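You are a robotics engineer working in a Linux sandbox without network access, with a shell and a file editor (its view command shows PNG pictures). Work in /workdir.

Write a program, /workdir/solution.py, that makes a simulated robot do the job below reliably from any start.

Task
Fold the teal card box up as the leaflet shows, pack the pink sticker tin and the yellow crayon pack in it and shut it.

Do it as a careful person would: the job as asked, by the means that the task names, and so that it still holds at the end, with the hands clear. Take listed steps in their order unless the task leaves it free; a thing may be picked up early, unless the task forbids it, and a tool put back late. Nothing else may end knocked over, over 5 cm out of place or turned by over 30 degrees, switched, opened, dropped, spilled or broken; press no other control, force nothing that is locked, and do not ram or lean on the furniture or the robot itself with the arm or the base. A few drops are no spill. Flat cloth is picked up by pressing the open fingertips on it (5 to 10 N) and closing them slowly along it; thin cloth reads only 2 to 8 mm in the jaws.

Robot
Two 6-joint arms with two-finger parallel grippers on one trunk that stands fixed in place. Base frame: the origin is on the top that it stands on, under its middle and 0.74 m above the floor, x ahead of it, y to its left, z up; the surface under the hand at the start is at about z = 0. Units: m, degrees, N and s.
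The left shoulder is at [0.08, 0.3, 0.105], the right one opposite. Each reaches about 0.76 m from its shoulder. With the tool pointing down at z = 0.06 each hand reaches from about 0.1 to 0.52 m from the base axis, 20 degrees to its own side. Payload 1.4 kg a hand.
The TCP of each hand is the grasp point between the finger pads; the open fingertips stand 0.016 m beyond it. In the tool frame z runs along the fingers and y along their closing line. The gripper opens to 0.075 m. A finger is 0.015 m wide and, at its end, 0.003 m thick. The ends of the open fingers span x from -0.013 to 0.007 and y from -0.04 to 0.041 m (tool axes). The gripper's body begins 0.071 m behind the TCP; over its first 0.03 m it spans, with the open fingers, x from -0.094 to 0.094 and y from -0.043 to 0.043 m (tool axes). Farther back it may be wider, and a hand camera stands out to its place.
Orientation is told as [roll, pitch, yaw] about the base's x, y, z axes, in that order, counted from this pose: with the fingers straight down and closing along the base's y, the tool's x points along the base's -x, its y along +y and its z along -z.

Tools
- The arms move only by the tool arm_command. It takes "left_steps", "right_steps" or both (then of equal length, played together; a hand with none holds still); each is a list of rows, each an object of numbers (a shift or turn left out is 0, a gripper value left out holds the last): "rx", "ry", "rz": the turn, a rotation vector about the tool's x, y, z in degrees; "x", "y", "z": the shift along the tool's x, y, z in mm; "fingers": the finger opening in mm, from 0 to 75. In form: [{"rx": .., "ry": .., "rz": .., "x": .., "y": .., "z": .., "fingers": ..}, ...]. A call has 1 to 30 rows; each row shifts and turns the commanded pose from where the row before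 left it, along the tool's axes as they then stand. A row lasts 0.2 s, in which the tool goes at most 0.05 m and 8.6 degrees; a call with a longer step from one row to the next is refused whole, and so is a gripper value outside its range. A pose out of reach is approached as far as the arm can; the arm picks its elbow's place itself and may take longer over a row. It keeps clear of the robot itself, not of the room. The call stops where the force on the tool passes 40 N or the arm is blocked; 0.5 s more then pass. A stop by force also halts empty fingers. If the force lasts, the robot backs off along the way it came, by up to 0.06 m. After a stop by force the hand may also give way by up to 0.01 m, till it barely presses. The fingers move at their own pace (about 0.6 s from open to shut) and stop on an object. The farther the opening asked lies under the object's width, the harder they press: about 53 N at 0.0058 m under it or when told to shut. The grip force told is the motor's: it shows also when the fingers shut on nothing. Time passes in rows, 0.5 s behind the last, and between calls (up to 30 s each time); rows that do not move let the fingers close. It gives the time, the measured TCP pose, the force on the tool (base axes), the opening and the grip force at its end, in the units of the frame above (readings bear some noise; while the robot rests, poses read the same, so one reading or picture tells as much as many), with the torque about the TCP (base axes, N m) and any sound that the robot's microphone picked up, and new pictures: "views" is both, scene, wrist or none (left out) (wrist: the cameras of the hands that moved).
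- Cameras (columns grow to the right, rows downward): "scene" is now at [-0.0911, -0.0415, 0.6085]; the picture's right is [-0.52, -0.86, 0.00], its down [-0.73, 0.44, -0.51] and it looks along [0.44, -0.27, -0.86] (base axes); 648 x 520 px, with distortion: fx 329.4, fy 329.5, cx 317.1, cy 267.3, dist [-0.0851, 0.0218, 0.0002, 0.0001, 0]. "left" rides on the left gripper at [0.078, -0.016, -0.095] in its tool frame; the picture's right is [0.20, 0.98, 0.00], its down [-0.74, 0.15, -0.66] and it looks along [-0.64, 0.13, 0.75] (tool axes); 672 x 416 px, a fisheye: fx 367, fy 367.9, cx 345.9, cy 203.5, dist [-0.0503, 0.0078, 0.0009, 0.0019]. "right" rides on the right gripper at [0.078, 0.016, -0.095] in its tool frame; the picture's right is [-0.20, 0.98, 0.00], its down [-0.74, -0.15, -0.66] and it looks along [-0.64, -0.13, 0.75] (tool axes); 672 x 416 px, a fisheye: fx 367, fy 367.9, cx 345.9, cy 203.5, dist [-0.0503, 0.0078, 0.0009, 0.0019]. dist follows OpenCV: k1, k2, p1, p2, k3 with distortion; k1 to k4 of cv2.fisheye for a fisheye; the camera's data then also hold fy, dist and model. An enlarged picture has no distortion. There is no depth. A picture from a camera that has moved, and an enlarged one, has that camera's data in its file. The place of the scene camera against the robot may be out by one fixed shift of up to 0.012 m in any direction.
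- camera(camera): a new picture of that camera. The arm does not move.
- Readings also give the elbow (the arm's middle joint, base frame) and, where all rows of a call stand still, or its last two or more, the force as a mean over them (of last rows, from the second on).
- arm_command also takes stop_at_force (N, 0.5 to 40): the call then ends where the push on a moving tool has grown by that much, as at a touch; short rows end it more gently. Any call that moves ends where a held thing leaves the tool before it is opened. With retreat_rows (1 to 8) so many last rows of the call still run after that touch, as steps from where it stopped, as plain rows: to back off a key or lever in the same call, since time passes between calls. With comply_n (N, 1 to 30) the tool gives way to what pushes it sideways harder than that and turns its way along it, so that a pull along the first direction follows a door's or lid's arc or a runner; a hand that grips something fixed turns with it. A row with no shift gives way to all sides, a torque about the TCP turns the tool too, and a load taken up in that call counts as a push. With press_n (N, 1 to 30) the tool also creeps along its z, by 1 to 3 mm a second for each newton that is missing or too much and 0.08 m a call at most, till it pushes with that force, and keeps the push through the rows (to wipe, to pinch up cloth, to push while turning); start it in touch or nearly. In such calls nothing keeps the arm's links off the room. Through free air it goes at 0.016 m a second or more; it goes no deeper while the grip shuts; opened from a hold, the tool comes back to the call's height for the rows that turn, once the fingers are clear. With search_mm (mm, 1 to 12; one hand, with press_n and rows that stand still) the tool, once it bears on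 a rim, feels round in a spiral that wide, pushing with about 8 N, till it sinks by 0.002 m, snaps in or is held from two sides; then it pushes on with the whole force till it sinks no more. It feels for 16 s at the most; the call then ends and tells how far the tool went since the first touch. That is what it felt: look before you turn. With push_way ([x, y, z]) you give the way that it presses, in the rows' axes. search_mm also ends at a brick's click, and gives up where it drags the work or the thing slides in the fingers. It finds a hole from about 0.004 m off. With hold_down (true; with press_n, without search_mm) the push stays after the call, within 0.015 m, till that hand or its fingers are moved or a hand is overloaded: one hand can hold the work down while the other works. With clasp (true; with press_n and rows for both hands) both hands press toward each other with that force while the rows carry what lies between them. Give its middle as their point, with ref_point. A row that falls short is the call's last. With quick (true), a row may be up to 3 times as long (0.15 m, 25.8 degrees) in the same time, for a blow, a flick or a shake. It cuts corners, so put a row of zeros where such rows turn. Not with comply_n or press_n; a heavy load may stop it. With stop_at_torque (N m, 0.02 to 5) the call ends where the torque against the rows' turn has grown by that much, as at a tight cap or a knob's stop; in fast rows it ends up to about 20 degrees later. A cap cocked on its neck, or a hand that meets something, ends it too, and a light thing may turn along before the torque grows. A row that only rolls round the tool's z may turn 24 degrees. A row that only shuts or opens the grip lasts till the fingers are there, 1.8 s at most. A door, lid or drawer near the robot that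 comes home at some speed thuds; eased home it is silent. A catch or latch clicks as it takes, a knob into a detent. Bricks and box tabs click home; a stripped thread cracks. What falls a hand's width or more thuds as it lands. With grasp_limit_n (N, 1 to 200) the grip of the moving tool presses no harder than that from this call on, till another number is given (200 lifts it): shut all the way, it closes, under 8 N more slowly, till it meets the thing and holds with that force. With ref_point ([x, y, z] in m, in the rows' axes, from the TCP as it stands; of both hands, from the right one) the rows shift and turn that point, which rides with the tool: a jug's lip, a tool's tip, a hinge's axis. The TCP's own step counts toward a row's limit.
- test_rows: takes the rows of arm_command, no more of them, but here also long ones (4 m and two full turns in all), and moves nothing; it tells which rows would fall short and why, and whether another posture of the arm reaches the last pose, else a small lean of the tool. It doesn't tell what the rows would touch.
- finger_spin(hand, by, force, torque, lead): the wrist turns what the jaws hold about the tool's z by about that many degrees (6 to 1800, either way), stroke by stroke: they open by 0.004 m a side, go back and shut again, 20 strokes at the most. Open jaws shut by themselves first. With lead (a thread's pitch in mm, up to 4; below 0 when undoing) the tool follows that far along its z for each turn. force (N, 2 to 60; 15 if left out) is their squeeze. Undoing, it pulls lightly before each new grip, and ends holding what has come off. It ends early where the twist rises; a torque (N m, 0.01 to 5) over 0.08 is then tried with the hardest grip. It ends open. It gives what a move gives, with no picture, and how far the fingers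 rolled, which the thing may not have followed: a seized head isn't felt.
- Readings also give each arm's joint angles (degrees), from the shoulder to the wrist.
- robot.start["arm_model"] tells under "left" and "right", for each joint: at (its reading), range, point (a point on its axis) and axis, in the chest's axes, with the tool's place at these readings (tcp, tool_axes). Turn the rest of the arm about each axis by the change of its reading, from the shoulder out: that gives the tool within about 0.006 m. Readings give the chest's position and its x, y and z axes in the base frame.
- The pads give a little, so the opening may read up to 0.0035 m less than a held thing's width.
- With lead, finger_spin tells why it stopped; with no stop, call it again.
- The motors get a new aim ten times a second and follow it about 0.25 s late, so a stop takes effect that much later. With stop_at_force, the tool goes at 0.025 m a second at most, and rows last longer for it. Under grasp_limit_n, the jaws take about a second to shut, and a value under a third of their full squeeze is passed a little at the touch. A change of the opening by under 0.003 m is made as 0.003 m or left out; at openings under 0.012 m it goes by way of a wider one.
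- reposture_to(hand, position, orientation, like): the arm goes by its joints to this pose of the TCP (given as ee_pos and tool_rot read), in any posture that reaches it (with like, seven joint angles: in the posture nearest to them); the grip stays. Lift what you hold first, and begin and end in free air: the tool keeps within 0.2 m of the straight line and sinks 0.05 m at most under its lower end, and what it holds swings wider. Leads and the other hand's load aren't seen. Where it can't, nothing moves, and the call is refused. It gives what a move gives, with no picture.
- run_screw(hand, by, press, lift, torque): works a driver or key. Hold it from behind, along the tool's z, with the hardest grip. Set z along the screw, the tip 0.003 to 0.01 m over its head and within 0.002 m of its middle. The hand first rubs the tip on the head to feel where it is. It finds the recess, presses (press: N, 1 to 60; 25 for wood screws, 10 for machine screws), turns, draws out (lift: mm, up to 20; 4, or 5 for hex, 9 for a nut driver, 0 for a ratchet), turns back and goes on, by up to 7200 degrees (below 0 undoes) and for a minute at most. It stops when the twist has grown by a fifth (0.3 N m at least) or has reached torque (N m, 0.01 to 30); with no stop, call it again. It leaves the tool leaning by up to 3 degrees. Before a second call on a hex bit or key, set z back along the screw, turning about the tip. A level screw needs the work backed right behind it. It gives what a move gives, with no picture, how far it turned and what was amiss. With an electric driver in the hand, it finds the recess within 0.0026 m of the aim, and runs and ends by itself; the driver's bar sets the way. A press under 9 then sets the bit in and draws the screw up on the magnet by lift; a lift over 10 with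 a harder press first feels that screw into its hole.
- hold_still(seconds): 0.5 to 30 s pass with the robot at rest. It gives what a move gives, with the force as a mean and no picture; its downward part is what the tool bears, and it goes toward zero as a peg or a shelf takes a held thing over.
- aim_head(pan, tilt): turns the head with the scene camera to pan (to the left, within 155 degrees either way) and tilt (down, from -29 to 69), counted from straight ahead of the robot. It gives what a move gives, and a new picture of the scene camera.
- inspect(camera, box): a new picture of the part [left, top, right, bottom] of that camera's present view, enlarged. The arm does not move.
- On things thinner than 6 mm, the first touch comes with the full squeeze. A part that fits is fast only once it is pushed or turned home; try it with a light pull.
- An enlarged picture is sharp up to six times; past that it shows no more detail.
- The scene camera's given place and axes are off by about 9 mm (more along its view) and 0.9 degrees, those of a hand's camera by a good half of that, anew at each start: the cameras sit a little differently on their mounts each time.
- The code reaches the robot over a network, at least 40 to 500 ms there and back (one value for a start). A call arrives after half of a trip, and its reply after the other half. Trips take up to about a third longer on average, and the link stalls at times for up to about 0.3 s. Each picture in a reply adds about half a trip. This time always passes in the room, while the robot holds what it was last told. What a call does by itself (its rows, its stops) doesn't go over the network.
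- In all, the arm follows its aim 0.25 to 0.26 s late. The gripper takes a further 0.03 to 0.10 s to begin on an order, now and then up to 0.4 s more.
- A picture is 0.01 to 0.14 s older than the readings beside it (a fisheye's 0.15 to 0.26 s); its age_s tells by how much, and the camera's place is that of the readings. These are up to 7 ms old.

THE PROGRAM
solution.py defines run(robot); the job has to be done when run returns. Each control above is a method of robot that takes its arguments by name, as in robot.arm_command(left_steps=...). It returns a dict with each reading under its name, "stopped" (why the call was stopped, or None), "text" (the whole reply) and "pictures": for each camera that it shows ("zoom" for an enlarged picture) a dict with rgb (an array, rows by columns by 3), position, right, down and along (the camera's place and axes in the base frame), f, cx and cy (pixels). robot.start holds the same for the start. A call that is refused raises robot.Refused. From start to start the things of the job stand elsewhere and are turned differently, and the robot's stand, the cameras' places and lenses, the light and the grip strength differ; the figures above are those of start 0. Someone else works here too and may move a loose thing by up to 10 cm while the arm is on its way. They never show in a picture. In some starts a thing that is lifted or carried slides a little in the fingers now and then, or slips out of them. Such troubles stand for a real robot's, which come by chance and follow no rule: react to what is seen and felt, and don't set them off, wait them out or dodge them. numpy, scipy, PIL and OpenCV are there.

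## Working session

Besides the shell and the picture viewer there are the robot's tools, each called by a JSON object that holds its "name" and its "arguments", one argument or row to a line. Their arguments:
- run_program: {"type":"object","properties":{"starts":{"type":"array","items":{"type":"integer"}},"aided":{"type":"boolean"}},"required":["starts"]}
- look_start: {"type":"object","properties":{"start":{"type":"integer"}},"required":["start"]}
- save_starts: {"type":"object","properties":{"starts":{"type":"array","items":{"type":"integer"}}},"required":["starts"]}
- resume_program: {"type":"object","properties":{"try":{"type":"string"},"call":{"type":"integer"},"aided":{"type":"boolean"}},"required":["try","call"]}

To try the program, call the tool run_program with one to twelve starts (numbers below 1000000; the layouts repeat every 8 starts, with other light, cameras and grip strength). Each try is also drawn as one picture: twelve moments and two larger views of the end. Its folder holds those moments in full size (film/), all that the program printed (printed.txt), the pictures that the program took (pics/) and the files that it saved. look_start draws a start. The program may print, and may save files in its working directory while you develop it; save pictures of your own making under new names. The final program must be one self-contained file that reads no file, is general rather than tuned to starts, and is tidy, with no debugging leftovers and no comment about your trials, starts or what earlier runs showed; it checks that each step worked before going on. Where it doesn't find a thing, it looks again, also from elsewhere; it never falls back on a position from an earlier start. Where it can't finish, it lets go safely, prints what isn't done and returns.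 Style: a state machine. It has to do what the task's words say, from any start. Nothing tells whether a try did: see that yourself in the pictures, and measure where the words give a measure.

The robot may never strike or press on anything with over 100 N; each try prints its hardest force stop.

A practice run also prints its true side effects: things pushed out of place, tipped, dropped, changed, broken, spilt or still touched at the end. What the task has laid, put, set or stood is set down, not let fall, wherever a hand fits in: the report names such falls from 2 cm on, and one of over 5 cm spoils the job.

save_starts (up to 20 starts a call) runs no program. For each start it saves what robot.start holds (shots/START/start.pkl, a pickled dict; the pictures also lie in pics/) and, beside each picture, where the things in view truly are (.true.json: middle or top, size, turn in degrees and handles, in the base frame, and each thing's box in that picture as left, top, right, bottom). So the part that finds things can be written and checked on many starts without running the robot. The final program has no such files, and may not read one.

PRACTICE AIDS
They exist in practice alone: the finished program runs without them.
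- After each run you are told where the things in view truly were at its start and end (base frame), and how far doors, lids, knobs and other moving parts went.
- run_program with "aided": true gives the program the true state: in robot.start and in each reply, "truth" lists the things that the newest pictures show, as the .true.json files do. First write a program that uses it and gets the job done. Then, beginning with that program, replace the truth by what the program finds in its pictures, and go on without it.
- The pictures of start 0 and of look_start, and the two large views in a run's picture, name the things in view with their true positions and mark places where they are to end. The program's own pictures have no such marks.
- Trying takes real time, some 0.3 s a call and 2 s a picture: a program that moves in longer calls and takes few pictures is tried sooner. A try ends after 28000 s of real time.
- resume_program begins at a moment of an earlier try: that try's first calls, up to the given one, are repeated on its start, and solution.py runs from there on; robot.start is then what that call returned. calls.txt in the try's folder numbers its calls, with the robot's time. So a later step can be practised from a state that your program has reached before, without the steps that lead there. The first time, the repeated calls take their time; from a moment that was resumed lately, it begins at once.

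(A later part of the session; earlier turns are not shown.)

```bash
cd /workdir; cat src/e_strokes.py
```

```text
# ---------------------------------------------------------------- the strokes

def sprung(angle):
    """Where a crease comes to rest after it was bent this far."""
    return 0.58 * (angle - 15.5)


class LiftEdge(Stroke):
    """Pinch a flat panel between its edge and a fingertip behind its crease, and roll it up a little."""
    DIP, ROLL, PUSH = -3.0, 33.0, 26

    def __init__(self, box, name, places):
        self.name, self.depth, self.behind = name, EDGE[name], 4.0 if name == "inner wall" else 8.0
        self.crease = box.changed(HOME).crease(name)
        self.opening = min(WIDE, self.depth + 17)
        super().__init__(box, [(abs(x - np.mean(places)) * 0.04 + abs(tilt) * 0.4,
                                [self.pose(x, tilt, flip, lean) for lean in (self.DIP, self.ROLL)], (x, tilt, flip))
                               for x in places for tilt in (0, -10, 10) for flip in FLIPS], self.opening, family(name))

    def pose(self, x, tilt, flip, lean):
        return fingertip(self.crease @ shift(x, -self.behind, CARD / 2) @ spin("x", lean) @ spin("y", tilt), flip, self.opening / 2)

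    def level(self, arm, axis):
        """Lean the pressed hand until its load has just passed to the finger on the card, the other still by the table."""
        def lean(angle):
            pivot = shift(*carry(arm.aim(), [0, 0, TIP]))
            arm.play([pivot @ twist(np.r_[axis * angle, 0, 0, 0]) @ inverse(pivot) @ arm.aim()] * 3, press_n=self.PUSH)

        def on_card():
            return arm.torque() @ axis < -0.25

        for step, wanted in (-1.5, False), (1.0, True):
            for _ in range(9):
                if on_card() == wanted:
                    break
                lean(step)

    def do(self, job, arm, settings, holds):
        landing, pivot = job.box.place @ self.pose(*settings, self.DIP), job.box.place @ self.crease
        arm.travel(shift(z=35) @ landing, job.room(), self.opening)
        job.register(arm)
        arm.move([shift(z=20) @ landing, shift(z=5) @ landing])
        arm.stay(7, press_n=self.PUSH)
        self.level(arm, pivot[:3, 0])
        arm.stay(4, 0, press_n=self.PUSH, grasp_limit_n=14)
        show(arm, "pinch", job.box.place @ self.crease)
        pivot[:3, 3] = carry(arm.aim(), [0, -settings[-1] * arm.gap() / 2, TIP])
        arm.play([shift(z=5 * part) @ pivot @ spin("x", part * (self.ROLL - self.DIP)) @ inverse(pivot) @ arm.aim()
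                  for part in np.linspace(0, 1, 10)[1:]])
        show(arm, "roll", job.box.place @ self.crease)
        arm.stay(2, WIDE, grasp_limit_n=200)
        arm.rise(35)


class FoldOver(Stroke):
    """Hook a pad under a panel's raised edge and lay the panel over, farther than it is to stay, since it springs back.

    shape: for the panel and those that rise with it, the creases' angles at a few stations of the stroke.
    """

    def __init__(self, box, name, places, shape, force, spots, touched=()):
        self.name, self.home, self.depth, self.force = name, box.changed(HOME), EDGE[name], force
        self.root = self.home.changed(folds=dict.fromkeys(shape, 0)).frames()[name]
        stations = np.array([[box.folds[panel], *angles] for panel, angles in shape.items()])
        self.angles = np.linspace(stations[:, 0].sum(), stations[:, -1].sum(), 21)
        folds = [{panel: np.interp(angle, stations.sum(0), row) for panel, row in zip(shape, stations)} for angle in self.angles]
        self.frames = [inverse(self.root) @ self.home.changed(folds=fold).frames()[name] for fold in folds]
        self.under = min(13.0, carry(self.frames[0], [0, self.depth, 0])[2])
        ways = [(abs(x - np.mean(places)) * 0.03 + abs(tilt) * 0.15 + (30 + lean) * 0.45,
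                 [self.pose(x, lean, tilt, flip, i) for i in range(0, 21, 5)], (x, lean, tilt, flip))
                for x in places for lean in (-30, -22, -15) for tilt in (-25, -12, 0, 12, 25) for flip in FLIPS]
        super().__init__(box, ways, 36.0, (*shape, *touched), [Press(spots)], folds[15])

    def pad(self, x, lean, i, bite=0.0):
        """Where the outer fingertip is aimed at the stroke's i-th step.

        The edge sticks to the pad, so the hand has to take it over the top of its arc: it aims a little high, and in by bite.
        """
        angle = self.angles[i]
        aim = bite * np.array([0, -np.interp(angle, [90, 130], [1, 0]), np.interp(angle + -lean, [40, 70, 100, 120], [0, 0.4, 0.4, 0])])
        if angle < 90 + lean:
            return carry(self.frames[i], [x, self.depth, -CARD / 2]) + carry(spin("x", lean), aim - self.under * UP)
        return carry(self.frames[i], [x, self.depth - 13, -CARD / 2]) + carry(spin("x", lean), aim)

    def pose(self, x, lean, tilt, flip, i, bite=0.0):
        lean = np.interp(self.angles[i], [85, 155], [lean, min(lean / 2, -8)])
        return fingertip(self.root @ shift(*self.pad(x, lean, i, bite)) @ spin("x", lean) @ spin("y", tilt), flip, -18.0)

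    def do(self, job, arm, settings, holds):
        place, root = job.box.place, job.box.place @ self.root
        landing = np.array([settings[0], carry(self.frames[0], [0, self.depth + 8, 0])[1], -CARD / 2])
        start = shift(*root[:3, :3] @ (landing - self.pad(*settings[:2], 0))) @ place @ self.pose(*settings, 0)
        arm.travel(shift(z=30) @ start, job.room(), self.gap)
        self.holds[0].take(job, arm.other(), holds[0])
        job.register(arm)
        arm.move([shift(z=20) @ start, shift(z=6) @ start])
        arm.stay(6, press_n=4)
        P("   error", round((arm.pose() - start)[2, 3], 1))
        level = shift(z=np.clip((arm.pose() - start)[2, 3], -8, 8) + 2)
        place, start = level @ place, level @ start
        arm.move([shift(*root[:3, 1] * -reach) @ start for reach in (10, 19)] + [place @ self.pose(*settings, i, 8) for i in range(21)])
        show(arm, "over", root)
        if self.force:
            arm.stay(10, press_n=self.force)
            show(arm, "press", root)
        arm.move([place @ self.pose(*settings, i) for i in range(20, 0, -1) if self.angles[i] > 50])
        arm.rise(35)


class RollInnerWall(Stroke):
    """Lead the inner wall over the ears with one finger while the other backs the front wall, and squeeze it home.

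    The front wall is kept short of upright: past that it would lever the ears in under the inner wall.
    """
    CHAIN = ("front wall", "wall top", "inner wall")
    # The three creases' angles, the inner fingertip's distance from the last of them, and the hand's lean.
    FREE = ((58, 2, 14, 32, 20), (76, 3, 15, 41, 20), (91, 6, 18, 46, 20), (92, 14, 27, 46, 20), (93, 32, 31, 46, 20),
            (93, 42, 42, 47, 20), (92, 38, 60, 48, 18))
    BACKED = ((90, 35, 74, 49, 14), (90, 32, 90, 49, 9), (90, 30, 106, 48, 4), (90, 36, 116, 46, 0))

    def __init__(self, box):
        self.home = box.changed(HOME)
        ways = [(abs(x) * 0.05 + abs(tilt) * 0.2, [pose for pose, _ in self.path(x, tilt, flip)[2::3]], (x, tilt, flip))
                for x in (-45, -20, 0, 20, 45) for tilt in (-24, -12, 0, 12, 24) for flip in FLIPS]
        super().__init__(box, ways, 50.0, (*self.CHAIN, "left front ear", "right front ear"), [Clamp(box), Seat()],
                         dict(zip(self.CHAIN, (90, 40, 40))))

    def path(self, x, tilt, flip):
        """The hand's poses and openings."""
        stations = [(carry(self.home.frames()["inner wall"], [0, 34, -42]), 20, 40)]
        for station in self.FREE + self.BACKED:
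            *angles, reach, lean = station
            if station in self.FREE:
                angles[1:] = np.maximum(angles[1:], [self.home.folds[name] for name in self.CHAIN[1:]])
            tip = carry(self.home.changed(folds=dict(zip(self.CHAIN, angles))).frames()["inner wall"], [0, reach, -CARD / 2])
            tip[1] -= np.interp(sum(angles), [120, 190], [3, 0])
            wall, closing = self.home.changed(folds={"front wall": angles[0]}).frames()["front wall"], spin("x", lean)[:3, 1]
            gap = (carry(inverse(wall), tip)[2] + CARD / 2) / (closing @ wall[:3, 2]) if station in self.BACKED else WIDE
            stations.append((tip, lean, gap))
        return [(fingertip(shift(x, *tip[1:]) @ spin("x", lean) @ spin("y", tilt), flip, -gap / 2), gap) for tip, lean, gap in stations]

    def do(self, job, arm, settings, holds):
        path = [(job.box.place @ pose, gap) for pose, gap in self.path(*settings)]
        arm.travel(shift(z=35) @ path[0][0], job.room(), path[0][1])
        self.holds[0].take(job, arm.other(), holds[0])
        job.register(arm)
        arm.move([shift(z=30) @ path[0][0], path[0][0]])
        poses, gaps = [], []
        for (a, gap_a), (b, gap_b) in zip(path, path[1:]):
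            steps = between(a, b, 6, 4)
            poses += steps
            gaps += list(np.linspace(gap_a, gap_b, len(steps) + 1)[1:])
        arm.play(poses, gaps)
        show(arm, "down")
        arm.play([shift(*job.box.place[:3, 1] * (5 - path[-1][1] / 2)) @ arm.aim()] * 6, 0, grasp_limit_n=40)
        show(arm, "squeezed")
        clamp, seat, other = *self.holds, arm.other()
        clamp.leave(other)
        job.box, clicks = job.box.changed(folds=dict.fromkeys(self.CHAIN, 90)), job.rig.clicks
        seat.take(job, other, holds[1])
        for _ in range(3):
            seat.push(other, 20)
            if arm.gap() > 12:
                raise Hitch("the inner wall has not gone down")
            arm.stay(2, 0, grasp_limit_n=8)
            for _ in range(2):
                if job.rig.clicks == clicks:
                    seat.push(other, 30)
            if job.rig.clicks > clicks:
                break
            seat.push(other, 6)
            arm.stay(3, 0, grasp_limit_n=200)
        arm.stay(2, 30, grasp_limit_n=200)
        seat.push(other, 30)
        arm.back_off(60)


class TurnEar(Stroke):
    """Take an ear between the pads and turn it about its crease until it nearly meets its side wall."""
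    SIDE_AT = 87.0

    def __init__(self, box, name, far, spots):
        self.name, self.side, self.home, self.far = name, PANELS[name][0], box.changed(HOME), far
        self.up = np.sign(self.home.frames()[name][2, 0])
        ways = [(abs(tilt - 12) * 0.2, [self.pose(tilt, flip, angle) for angle in np.linspace(box.folds[name], far, 6)], (tilt, flip))
                for tilt in (-12, -6, 0, 6, 12, 18, 25) for flip in FLIPS]
        super().__init__(box, ways, 10.0, (name, self.side), [Press(spots, 12)], {name: 90})

    def pose(self, tilt, flip, angle):
        """Tilt leans the hand out toward the ear's end."""
        side = np.interp(angle - self.home.folds[self.name], [0, 40], [self.home.folds[self.side], self.SIDE_AT])
        ear = self.home.changed(folds={self.name: angle, self.side: side}).frames()[self.name]
        return fingertip(ear @ shift(6 * self.up, 42, 0) @ spin("y", 90 * self.up) @ spin("z", 90) @ spin("y", tilt), flip)

    def do(self, job, arm, settings, holds):
        place, first = job.box.place, self.home.folds[self.name]
        start = place @ self.pose(*settings, first)
        arm.travel(start @ shift(z=-40), job.room(), 36)
        self.holds[0].take(job, arm.other(), holds[0])
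        job.register(arm)
        arm.move([start @ shift(z=-35), start])
        arm.stay(3, 0, grasp_limit_n=200)
        show(arm, "gripped")
        if arm.gap() > 8:
            raise Hitch("the ear is not between the pads")
        arm.play([place @ self.pose(*settings, angle) for angle in np.linspace(first, self.far, int((self.far - first) / 7))])
        show(arm, "round")
        arm.play([place @ self.pose(*settings, angle) for angle in np.linspace(self.far, sprung(self.far), 11)])
        show(arm, "back")
        arm.stay(2, 24)
        arm.back_off(40)


def glide(start, goal, count):
    """Places of the box on the way from start to goal, both included."""
    x, y, _ = unplanar(start)
    change = np.r_[goal[:2, 3] - start[:2, 3], unplanar(inverse(start) @ goal)[2]]
    return [planar(*(np.r_[x, y, unplanar(start)[2]] + part * change)) for part in np.linspace(0, 1, count)]


class Drag(Stroke):
    """Slide the flat card with fingertips pressed on its base."""
    TRAIL = 11.0

    def __init__(self, box, goal):
        self.goal = goal
        moves = inverse(box.place) @ np.array(glide(box.place, goal, 3))
        super().__init__(box, [(cost, moves @ pose, pose) for cost, pose in holds_at([(0, 0, 0), (0, 55, 0), (55, 0, 1), (55, 55, 1), (0, -50, 1)])],
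                         0.0, ())

    def do(self, job, arm, pose, holds):
        start = job.box.place @ pose
        arm.travel(shift(z=30) @ start, job.room(), 0)
        arm.move([shift(z=4) @ start])
        arm.stay(6, press_n=6)
        way = (self.goal - job.box.place)[:3, 3]
        arm.move([shift(*(way + unit(way) * self.TRAIL)) @ arm.aim()], step=8, press_n=6)
        arm.move([shift(*(25 * UP - unit(way) * self.TRAIL)) @ arm.aim()], step=8)


class Carry(Stroke):
    """Slide and turn the box, held by a wall that stands."""

    def __init__(self, box, goal, walls):
        self.goal = goal
        moves = inverse(box.place) @ np.array(glide(box.place, goal, 5))
        super().__init__(box, [(cost, [shift(z=35) @ grip, *(moves @ grip), shift(z=35) @ moves[-1] @ grip], grip)
                               for cost, grip in grips_on(box, walls)], 36.0, tuple(PANELS))

    def do(self, job, arm, grip, holds):
        start = job.box.place @ grip
        arm.travel(start @ shift(z=-45), job.room(), self.gap)
        job.register(arm)
        arm.move([start @ shift(z=-40), start])
        arm.stay(3, 0, grasp_limit_n=20)
        show(arm, "gripped")
        if arm.gap() > 8:
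            raise Hitch("the wall is not between the pads")
        arm.move([shift(z=1.5) @ place @ grip for place in glide(job.box.place, self.goal, 7)], step=12, turn=4)
        arm.stay(2, self.gap, grasp_limit_n=200)
        arm.back_off(45)
```

```bash
cd /workdir; cat src/f_job.py dev/truth.py dev/v.py
```

```text
# ---------------------------------------------------------------- the job

FOLDED_ARM = np.array([0.0, -10, 95, 80, 0, 0])


class Bench:
    """The two arms at work on the box, with what is known of it and of the things around it."""

    def __init__(self, rig):
        self.rig, self.eyes = rig, Eyes(rig)
        self.box, self.leaflet, self.wall, self.items, self.parked = None, None, None, {}, {}
        self.moved, self.moves, self.tries = [], 0, {}

    @property
    def around(self):
        blocks = [(self.leaflet @ SHEET @ shift(0, 40, 150), np.array([213.0, 43, 152])),
                  (self.leaflet @ shift(0, 50, 125), np.array([213.0, 50, 125])),
                  (self.wall @ shift(95), np.array([100.0, 2000, 2000]))]
        return Room(blocks + [(place @ shift(z=ITEMS[name][2] / 2), ITEMS[name] / 2) for name, place in self.items.items()],
                    self.rig.offsets)

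    def room(self):
        return self.around.including(self.box.blocks())

    def survey(self):
        """Find the blank, the leaflet and the wall before an arm moves."""
        for pan in None, 0, -35, 30:
            view = self.eyes.scene(pan)
            fit = find_blank(view)
            view.pose = fit.pose
            self.box, self.leaflet = fit.box, find_leaflet(view, fit.box)
            if fit.share > 0.75 and self.leaflet is not None:
                self.wall = find_wall(view, self.box, self.leaflet)
                return
        raise Hitch("the blank and its leaflet are not both in view")

    def choose_parking(self):
        """Each arm waits folded and turned as far out of the head's view as there is room."""
        for (hand, arm), sign in zip(self.rig.arms.items(), (1, -1)):
            turns = np.arange(-30, 96, 5)
            options = FOLDED_ARM + np.outer(sign * turns, np.eye(6)[0])
            clear = np.minimum(self.around.clearance(hand, options, WIDE), 45)
            self.parked[hand] = options[(np.minimum.accumulate(clear + 45 * (turns < 0)) + 0.02 * turns - 45 * (turns < 0) + clear).argmax()]

    def park(self, *arms):
        self.eyes.forget()
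        for arm in arms or self.rig.arms.values():
            arm.travel(self.parked[arm.hand], self.room())

    def lookouts(self, arm, spots, count, room_needed):
        """Joint angles, unlike each other, from which the hand's camera looks at one of these spots of the box."""
        poses = np.array([self.box.place @ shift(*spot) @ spin("z", turn) @ spin("x", lean) @ spin("y", tilt) @ shift(-100, 0, 125) @ DOWN
                          for spot in spots for turn in range(0, 360, 20) for lean in (-18, 0, 18) for tilt in (-10, 12, 30)])
        joints, other = joints_for(arm.hand, poses), arm.other()
        room = self.room().including([], self.around.covers(other.hand, other.joints(), other.gap())[0])
        joints = joints[room.joint_room(arm.hand, joints) > 5]
        clear = room.clearance(arm.hand, joints, WIDE) if len(joints) else np.zeros(0)
        joints, chosen = joints[clear > room_needed], []
        while len(chosen) < min(count, len(joints)):
            away = [np.linalg.norm((joints - taken) * [1, 1, 1, 1, 1, 0.4], axis=-1) for taken in chosen]
            chosen.append(joints[np.min(away, 0).argmax() if away else np.linalg.norm(joints - np.median(joints, 0), axis=-1).argmin()])
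        return chosen

    def calibrate(self):
        """Show the flat blank to all three cameras, and so find their mounts' errors and those of the arms' readings."""
        self.park()
        self.eyes.scene(0)
        rough, view = self.box.place, self.eyes.close_up(self.corners())
        fit, shots = Fit(view, place_box(view, self.box, (120, 120, 30)), 30, (1.0, 12)), []
        if fit.share < 0.75:
            raise Hitch("the blank is not where it was seen")
        self.box, head_pose, put_right = fit.box, fit.pose, HOME
        for hand, arm in self.rig.arms.items():
            views = []
            for joints in self.lookouts(arm, [(0, v, 0) for v in (-60, 50, 160)], 5, 40):
                arm.travel(joints, self.room(), WIDE)
                views.append(self.eyes.wrist(arm))
                fit = max((Fit(views[-1], self.box.changed(shift(dx, dy) @ put_right @ self.box.place), camera=(2.5, 20), reaches=FAR)
                           for dx in (-25, 0, 25) for dy in (-25, 0, 25)), key=Fit.merit)
                if fit.share < 0.85: P("shot", hand, joints, fit.count, round(fit.share, 2))
                if fit.count > 60 and fit.share > 0.75:
                    shots.append((hand, arm.joints() - arm.offsets, self.box.place @ inverse(fit.box.place) @ fit.pose))
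                    put_right = self.eyes.solve(shots)
            if sum(shot[0] == hand for shot in shots) < 3:
                raise Hitch(f"the {hand} hand's camera does not see the blank")
            self.eyes.set_mount(hand, views)
            self.park(arm)
        put_right = self.eyes.solve(shots)
        self.eyes.head_error = self.eyes.head_error @ inverse(view.pose) @ put_right @ head_pose
        self.box = self.box.changed(put_right @ self.box.place)
        self.leaflet, self.wall = (self.box.place @ inverse(rough) @ place for place in (self.leaflet, self.wall))
        leaflet = find_leaflet(self.eyes.scene(), self.box)
        self.eyes.leaflet = self.leaflet = self.leaflet if leaflet is None else leaflet

    def corners(self, box=None):
        return np.vstack(list((box or self.box).corners().values()))

    def register(self, arm, needed=True):
        self.eyes.register(arm, self.box, needed)

    def look(self):
        """Find the box's place and folds anew."""
        self.park()
        moved = self.moved
        view = self.eyes.close_up(self.corners())
        fit = follow(view, self.box, moved, 15)
        if fit.share < 0.75:
            view = self.eyes.scene()
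            view = self.eyes.close_up(self.corners(box := place_box(view, self.box, (135, 135, 48))))
            fit = follow(view, box, moved, 15)
        self.box = fit.box
        compare(self.box, "look %d %.2f" % (fit.count, fit.share))

    def perform(self, stroke, after):
        """Do a stroke where the box lies, then look at the result; after: the box as it is expected then."""
        score, hand, settings, holds = stroke.best(self.box.place, self.around, WORKABLE)
        P("--", type(stroke).__name__, getattr(stroke, "name", ""), round(score, 1), hand, settings if np.ndim(settings) < 2 else "", [carry(inverse(self.box.place) @ hold, [0, 0, TIP]) for hold in holds or ()], "call", self.rig.calls)
        if hand is None:
            raise Hitch("no hand can reach")
        arm = self.rig.arms[hand]
        self.moved = [name for name in CREASES if after.folds[name] != self.box.folds[name]]
        stroke.do(self, arm, settings, holds)
        if holds:
            stroke.holds[-1].leave(arm.other())
        self.box = after
        self.park(*([arm.other(), arm] if holds else [arm]))
        self.look()

    def let_go(self):
        """Open the hands and draw them back from wherever they are."""
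        for arm in self.rig.arms.values():
            if np.abs(arm.joints() - self.parked.get(arm.hand, arm.joints())).max() > 8 and arm.pose()[2, 3] < 110:
                arm.stay(3, None if arm.gap() < 1 else max(arm.gap(), 30), grasp_limit_n=200)
                arm.back_off(60)

    def room_for_box(self, places):
        """Least distance of the card, at any of these places, from the things around it and from the table's near edge."""
        rim = np.vstack([np.linspace(a, b, int(np.linalg.norm(b - a) / 20) + 2)
                         for corners in self.box.changed(HOME).corners().values() for a, b in zip(corners, np.roll(corners, 1, 0))])
        points = np.vstack([carry(place, rim) for place in places])
        return min(self.around.distance(points).min(), points[:, 0].min() + 75)

    def better_place(self, strokes):
        """A stroke that moves the box to where the hands can do these strokes better, or None."""
        def score(place, least):
            result = np.inf
            for stroke in strokes:
                result = min(result, stroke.best(place, self.around, least)[0])
                if result <= least:
                    break
            return result

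        start = self.box.place
        best, move = score(start, -300), None
        if best >= GOOD_ENOUGH:
            return None
        walls = [wall for wall in ("right side", "left side") if 65 < self.box.folds[wall] < 110]
        x, y, yaw = unplanar(start)
        turns = range(-90, 91, 15) if walls else [0]
        changes = sorted(itertools.product(range(-140, 141, 20), range(-280, 281, 40), turns), key=lambda change: effort(*change))
        need = min(14.0, self.room_for_box([start]) - 1)
        for dx, dy, turn in changes:
            cost, goal = 2 + effort(dx, dy, turn), planar(x + dx, y + dy, yaw + turn)
            if best + cost > 17:
                break
            if not (140 < x + dx < 360 and abs(y + dy) < 260) or self.room_for_box([goal]) < 14:
                continue
            value = min(score(goal, best + cost), 17.0)
            if value > best + cost and self.room_for_box(glide(start, goal, 7)) >= need:
                stroke = Carry(self.box, goal, walls) if walls else Drag(self.box, goal)
                if stroke.best(start, self.around, 0.0)[1]:
                    best, move = value - cost, stroke
        P("MOVE", move and unplanar(move.goal), round(best, 1))
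        return move

    def work(self, stroke, folds, then=()):
        """Do the stroke, which is to leave these folds; but move the box instead if it, or those after it, need that."""
        move = self.better_place([*then, stroke]) if self.moves < 4 else None
        self.moves = self.moves + 1 if move else 0
        if move:
            self.perform(move, self.box.changed(move.goal))
        else:
            self.count(f"{type(stroke).__name__} {list(folds)}", 6)
            self.perform(stroke, self.box.changed(folds=folds))

    def count(self, what, most):
        self.tries[what] = self.tries.get(what, 0) + 1
        if self.tries[what] > most:
            raise Stuck(f"{what} failed {most} times")


def effort(dx, dy, turn):
    return math.hypot(dx, dy) * 0.02 + abs(turn) * 0.04


SIDES = ("right side", "left side")
EARS = ("right back ear", "left back ear", "right front ear", "left front ear")
LID_PARTS = ("right lid wing", "left lid wing", "lid flap")
FRONT = RollInnerWall.CHAIN


class Job(Bench):
    """The state machine: each state does one stroke, looks at the result, and names the next state."""

    def first_short(self, names, angle):
        return next((name for name in names if self.box.folds[name] < angle), None)

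    def lay_over(self, name, places, shape, force, spots, folds, touched=()):
        """Lift a flat panel's edge, or fold over a panel whose edge is up."""
        if self.box.edge_height(name) > 8:
            self.work(FoldOver(self.box, name, places, shape, force, spots, touched), folds)
        else:
            lifted = {name: self.box.folds[name] + 10}
            self.work(LiftEdge(self.box, name, places), lifted,
                      [FoldOver(self.box.changed(folds=lifted), name, places, shape, force, spots, touched)])

    def fold_sides(self):
        name = self.first_short(SIDES, 66)
        if name is None:
            return self.turn_ears
        way = 1 if name == SIDES[0] else -1
        spots = [(-way * u, v, cost) for u in (0, 50) for v, cost in ((-170, 10), (-110, 6), (-60, 0), (60, 0), (110, 6), (170, 10))]
        self.lay_over(name, (-50, -25, 0, 25, 50), {name: [152]}, 12, spots, {name: 77}, family(name)[1:])
        return self.fold_sides

    def turn_ears(self):
        name = self.first_short(EARS, 76)
        if name is None:
            return self.raise_front_wall
        lifted = self.box.edge_height("inner wall") > 8
        if name in EARS[2:] and not lifted:
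            self.work(LiftEdge(self.box, "inner wall", (-40, -20, 0, 20, 40)), {"inner wall": 10})
            return self.turn_ears
        spots = [(u, v, cost) for u in (-50, 0, 50)
                 for v, cost in ((-170, 3), (-110, 1), (-40, 0), (40, 0), (110, 1), (170, 3), (240, 4))[int(lifted):]]
        stroke = TurnEar(self.box, name, 160, spots)
        if self.box.folds[name] < 35 and stroke.best(self.box.place, self.around, GOOD_ENOUGH)[1] is None:
            stroke = TurnEar(self.box, name, self.box.folds[name] + 110, spots)
        self.work(stroke, {name: sprung(stroke.far)})
        return self.turn_ears

    def raise_front_wall(self):
        if self.box.folds["front wall"] > 30:
            return self.roll_inner_wall
        spots = [(u, v, cost) for u in (-45, -20, 0, 20, 45) for v, cost in ((20, 0), (40, 0), (55, 1))]
        self.lay_over("inner wall", (-20, 0, 20), dict(zip(FRONT, ([35, 88], [10, 9], [22, 21]))), 0, spots, dict(zip(FRONT, (43, 1, 12))))
        return self.raise_front_wall

    def roll_inner_wall(self):
        if self.box.folds["front wall"] > 84 and sum(self.box.folds[name] for name in FRONT) > 255:
            self.box = self.box.changed(folds=dict.fromkeys(FRONT, 90))
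            return self.crease_lid_parts
        self.work(RollInnerWall(self.box), dict.fromkeys(FRONT + SIDES + EARS[2:], 90))
        return self.roll_inner_wall

    def crease_lid_parts(self):
        name = self.first_short(LID_PARTS, 84)
        if name is None:
            return None
        way = {"right lid wing": 1, "left lid wing": -1, "lid flap": 0}[name]
        if way:
            places = [-way * x for x in (5, 18, 30)]
            spots = [(-way * u, v, cost) for u in (0, 35, 60) for v, cost in ((180, 1), (220, 0), (260, 0))]
        else:
            places = (-30, 0, 30)
            spots = [(u, v, abs(u) * 0.02 + cost) for u in (-45, 0, 45) for v, cost in ((175, 1), (190, 0), (205, 1))]
        self.lay_over(name, places, {name: [168]}, 10, spots, {name: 90})
        return self.crease_lid_parts

np.set_printoptions(precision=1,suppress=True,linewidth=170)
import pickle, time, traceback
OFF={'left':np.array([1.52,0.82,0.05,2.93,0.81,1.5]),'right':np.array([0.27,0.7,-0.1,0.26,-1.92,-1.97])}
TXT=open('out.txt','w')
def P(*a): print(*a,file=TXT,flush=True)
TRUTH={}; LAST={}; SNAPS=[]
FRESH=set()
def note(r):
    if r.get('pictures'): FRESH.clear(); FRESH.update(t['name'] for t in r.get('truth') or [])
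    for t in r.get('truth') or []: TRUTH[t['name']]=t
    for k,v in r.items():
        if 'sound' in k or 'hear' in k or 'micro' in k: P('SOUND',k,v)
_ask=Rig.ask
def ask(s,c,**k):
    r=_ask(s,c,**k); note(r)
    if r.get('stopped') and 'left the tool' not in r['stopped']:
        P('STOPPED call',s.calls+1,r['stopped'],{a:v for a,v in r.items() if any(w in a for w in('joint','ft_force','ee_pos'))})
    if r.get('pictures'): SNAPS.append((r['pictures'],{a:v for a,v in s.reply.items() if a not in('pictures','truth','text','arm_model')},dict(TRUTH)))
    return r
Rig.ask=ask
def true_box():
    t=TRUTH['teal card box']; x,y=np.array(t['centre'][:2])*1000; yaw=t['yaw']
    for n in('lid','back wall'):
        u=TRUTH.get('teal card box '+n)
        if u and 'axis' in u and abs(TRUTH.get('teal card box back wall',{}).get('now',0))<3:
            d=np.array(u['centre'][:2])*1000-[x,y]; y2=math.degrees(math.atan2(-d[0],d[1]))
            if abs(y2-yaw)<0.8: yaw=y2; break
    return Box(planar(x,y,yaw),{n:TRUTH['teal card box '+n]['now'] for n in PANELS if 'teal card box '+n in TRUTH})
def true_things():
    t=TRUTH.get('card box leaflet',dict(centre=[0.515,-0.027,0.133],yaw=-98)); L=planar(t['centre'][0]*1000,t['centre'][1]*1000,t['yaw'])
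    out=[(L@shift(0,-96,0)@spin('x',-22)@shift(0,60,143),np.array([210,60,143.]))]
    for n in('pink sticker tin','yellow crayon pack'):
        if n in TRUTH:
            t=TRUTH[n]; out.append((shift(*np.array(t['centre'])*1000)@spin('z',t['yaw']),np.array(t['size'])*500))
    return out
def show(arm,tag='',frame=None):
    if 'teal card box' not in TRUTH or QUIET[0]: return
    h=arm.hand; r=arm.rig.reply; b=TRUTH['teal card box']; F=inverse(true_box().place if frame is None else frame); N=arm.pose(); A=arm.aim()
    P('  ',tag,h[0],'tip',carry(F@N,[0,0,TIP]),'lag',F[:3,:3]@(carry(N,[0,0,TIP])-carry(A,[0,0,TIP])),'F',F[:3,:3]@r[h+'_ft_force'],'gap %.1f'%arm.gap(),'box',*[int(1000*c) for c in b['centre'][:2]],'%.0f'%b['yaw'],b['tilt'],
        ' '.join('%s=%.0f'%(''.join(w[0] for w in n[14:].split()),t['now']) for n,t in TRUTH.items() if 'now' in t and abs(t['now'])>1.5 and (tag=='SET' or abs(t['now']-LAST.get(n,0))>1.5)))
    if tag=='SET': LAST.update({n:t['now'] for n,t in TRUTH.items() if 'now' in t})
def zoom(rig,pt,w=70):
    c=rig.ask('camera',camera='scene')['pictures']['scene']; d=np.array(pt)/1000-c['position']
    a,e=(d@c['right'])/(d@c['along']),(d@c['down'])/(d@c['along']); k=c['dist']; r2=a*a+e*e; q=1+k[0]*r2+k[1]*r2*r2
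    u=np.clip(c['cx']+c['f']*a*q,w,648-w); v=np.clip(c['cy']+c['f']*e*q,w*.8,520-w*.8)
    rig.ask('inspect',camera='scene',box=[int(u-w),int(v-w*.8),int(u+w),int(v+w*.8)])
def compare(box,tag=''):
    if 'teal card box' not in TRUTH: return
    t=true_box(); ab=lambda n:''.join(w[0] for w in n.split())
    P('  ',tag,'at',unplanar(t.place).round(0),'err',unplanar(box.place)-unplanar(t.place),' '.join('%s%+.0f'%(ab(n),box.folds[n]-t.folds[n]) for n in CREASES if 'teal card box '+n in FRESH and abs(box.folds[n]-t.folds[n])>2.5),'|',
      ' '.join('%s=%.0f'%(ab(n),t.folds[n]) for n in CREASES if abs(t.folds[n]-LAST.get('teal card box '+n,0))>2.5),'| STATE',CALLS[0])
    LAST.update({n:t['now'] for n,t in TRUTH.items() if 'now' in t})
_ask2=Rig.ask
def ask2(s,c,**k):
    r=_ask2(s,c,**k); s.calls+=1; CALLS[0]=s.calls; return r
Rig.ask=ask2; Rig.calls=0
STATE=None; CALLS=[0]; QUIET=[0]
def state(b,tag=''):
    d=dict(head=b.eyes.head_error,mounts=b.eyes.mounts,offsets=b.eyes.offsets,box=(b.box.place,b.box.folds),leaflet=b.leaflet,wall=b.wall,items=b.items,parked=b.parked,extra=getattr(b,'extra',None),calls=b.rig.calls)
    pickle.dump(d,open('state_%d.pkl'%b.rig.calls,'wb'))
_look=Bench.look
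def look(b,*a,**k): _look(b,*a,**k); state(b)
Bench.look=look
def begin(robot):
    rig=Rig(robot); b=Job(rig); note(robot.start)
    if STATE:
        import base64; d=pickle.loads(base64.b64decode(STATE)); e=b.eyes; e.head_error,e.mounts,e.offsets=d['head'],d['mounts'],d['offsets']; e.forget()
        b.box=Box(*d['box']); b.leaflet,b.wall,b.items,b.parked=d['leaflet'],d['wall'],d['items'],d['parked']; e.leaflet=b.leaflet; rig.calls=d.get('calls',100); e.scene()
    else:
        b.survey(); compare(b.box); b.choose_parking(); b.calibrate(); P(*b.eyes.debug); compare(b.box)
        t=TRUTH.get('card box leaflet'); P('leaflet',unplanar(b.leaflet),t and (t['centre'],t['yaw']),'wall',unplanar(b.wall))
        for n in ITEMS:
            r=find_item(b.eyes.whole,n); t=TRUTH.get(n); P(n,r and (unplanar(r[0]),r[1]),t and (t['centre'],t['yaw']))
            if r: b.items[n]=r[0]
        state(b)
    return b
def run(robot):
    try: main(begin(robot))
    except Exception: P(traceback.format_exc())
    pickle.dump(SNAPS,open('snaps.pkl','wb'))
SLOW=[0,None]
_play=Arm.play
def play(s,poses,gaps=None,**k):
    n=SLOW[0]
    if not n or len(poses)<=n or 'press_n' in k or SLOW[1]: return _play(s,poses,gaps,**k)
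    for i in range(0,len(poses),n):
        _play(s,poses[i:i+n],gaps if np.ndim(gaps)==0 else gaps[i:i+n],**k); show(s,'  .%d'%i)
Arm.play=play
_travel=Arm.travel
def travel(s,*a,**k):
    SLOW[1]='travel'
    try: _travel(s,*a,**k)
    finally: SLOW[1]=None
Arm.travel=travel
def fine(b,tag):
    r=b.rig.reply
    P(tag,' '.join('%s=%.1f'%(''.join(w[0] for w in n[14:].split()),t['now']) for n,t in TRUTH.items() if 'now' in t and abs(t['now'])>1.5),'FL',r['left_ft_force'],'FR',r['right_ft_force'],'gap %.1f %.1f'%(r['left_finger_gap']*1e3,r['right_finger_gap']*1e3),[l for l in r['text'].split('\n') if 'ound' in l or 'click' in l])

def machine(b,st,stop=None):
    n=0
    while st and st.__name__!=stop:
        try: st=st()
        except Hitch as h:
            P('HITCH',st.__name__,h); n+=1
            if n>6: raise
            b.let_go(); b.look()
import sys,os,pickle,time; sys.path.insert(0,'/workdir'); os.chdir('/tmp')
from solution import *
import solution
from PIL import Image
def snaps(run):
    out=[]
    for pics,r,T in pickle.load(open('/workdir/runs/%s/snaps.pkl'%run,'rb')):
        for c,p in pics.items(): out.append((c,p,r,T))
    return out
def tbox(T):
    TRUTH.clear(); TRUTH.update(T); return true_box()
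class FakeRig: pass
def reading(r,h):
    pose=shift(*np.array(r[h+'_ee_pos'])*1000); pose[:3,:3]=Rotation.from_euler('xyz',r[h+'_tool_rot'],degrees=True).as_matrix()@DOWN[:3,:3]; return pose
def draw(view,rim,name=None):
    im=view.colours.clip(0,255).astype(np.uint8).copy()
    for p in view.card_border[0]: im[int(round(p[1])),int(round(p[0]))]=(255,255,0)
    for p,d in zip(rim.pixels,rim.distance): cv2.circle(im,tuple(int(round(v)) for v in p),1,(0,255,0) if d<2.5 else (255,0,0),-1)
    if name: Image.fromarray(im).save(name)
    return im
def sheet(ims,cols,name='/tmp/m0.png',scale=1):
    h=max(i.shape[0] for i in ims); w=max(i.shape[1] for i in ims); S=np.zeros((h*((len(ims)+cols-1)//cols),w*cols,3),np.uint8)
    for k,i in enumerate(ims): S[k//cols*h:k//cols*h+i.shape[0],k%cols*w:k%cols*w+i.shape[1]]=i
    Image.fromarray(cv2.resize(S,None,fx=scale,fy=scale,interpolation=cv2.INTER_AREA)).save(name)
def plot(x,y,w=200,h=150):
    im=np.full((h,w,3),255,np.uint8); cv2.rectangle(im,(0,0),(w-1,h-1),(0,0,0)); x0,x1=min(x),max(x); m=np.median(y); y0,y1=m-2.5,m+2.5
    X=lambda a:int(10+(a-x0)/(x1-x0+1e-9)*(w-20)); Y=lambda b:int(h-10-(b-y0)/(y1-y0)*(h-20))
    cv2.line(im,(X(0),0),(X(0),h),(200,200,200))
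    for a,b in zip(x,y): cv2.circle(im,(X(a),Y(b)),2,(200,0,0),-1)
    cv2.putText(im,'x %.1f..%.1f y %.1f+-2.5'%(x0,x1,m),(3,12),0,.38,(0,0,200)); return im
def fake(run,n):
    """Bench with the state n of a run, and a rig that replays readings"""
    class R:
        class Refused(Exception): pass
    S=snaps(run); R.start=S[0][2]; rig=Rig(R); b=Bench(rig)
    d=pickle.load(open('/workdir/runs/%s/state_%d.pkl'%(run,n),'rb')); e=b.eyes; e.head_error,e.mounts,e.offsets=d['head'],d['mounts'],d['offsets']; e.forget()
    b.box=Box(*d['box']); b.leaflet,b.wall,b.items,b.parked=d['leaflet'],d['wall'],d['items'],d['parked']; e.leaflet=b.leaflet
    return b,S
def view_of(b,snap):
    c,p,r,T=snap; b.rig.reply=r; e=b.eyes
    if c in HANDS:
        v=View(p); arm=b.rig.arms[c]; v.pose=arm.pose()@e.mounts[c]; return e.hide_arms(v,arm)
    return e.from_head(p)
```

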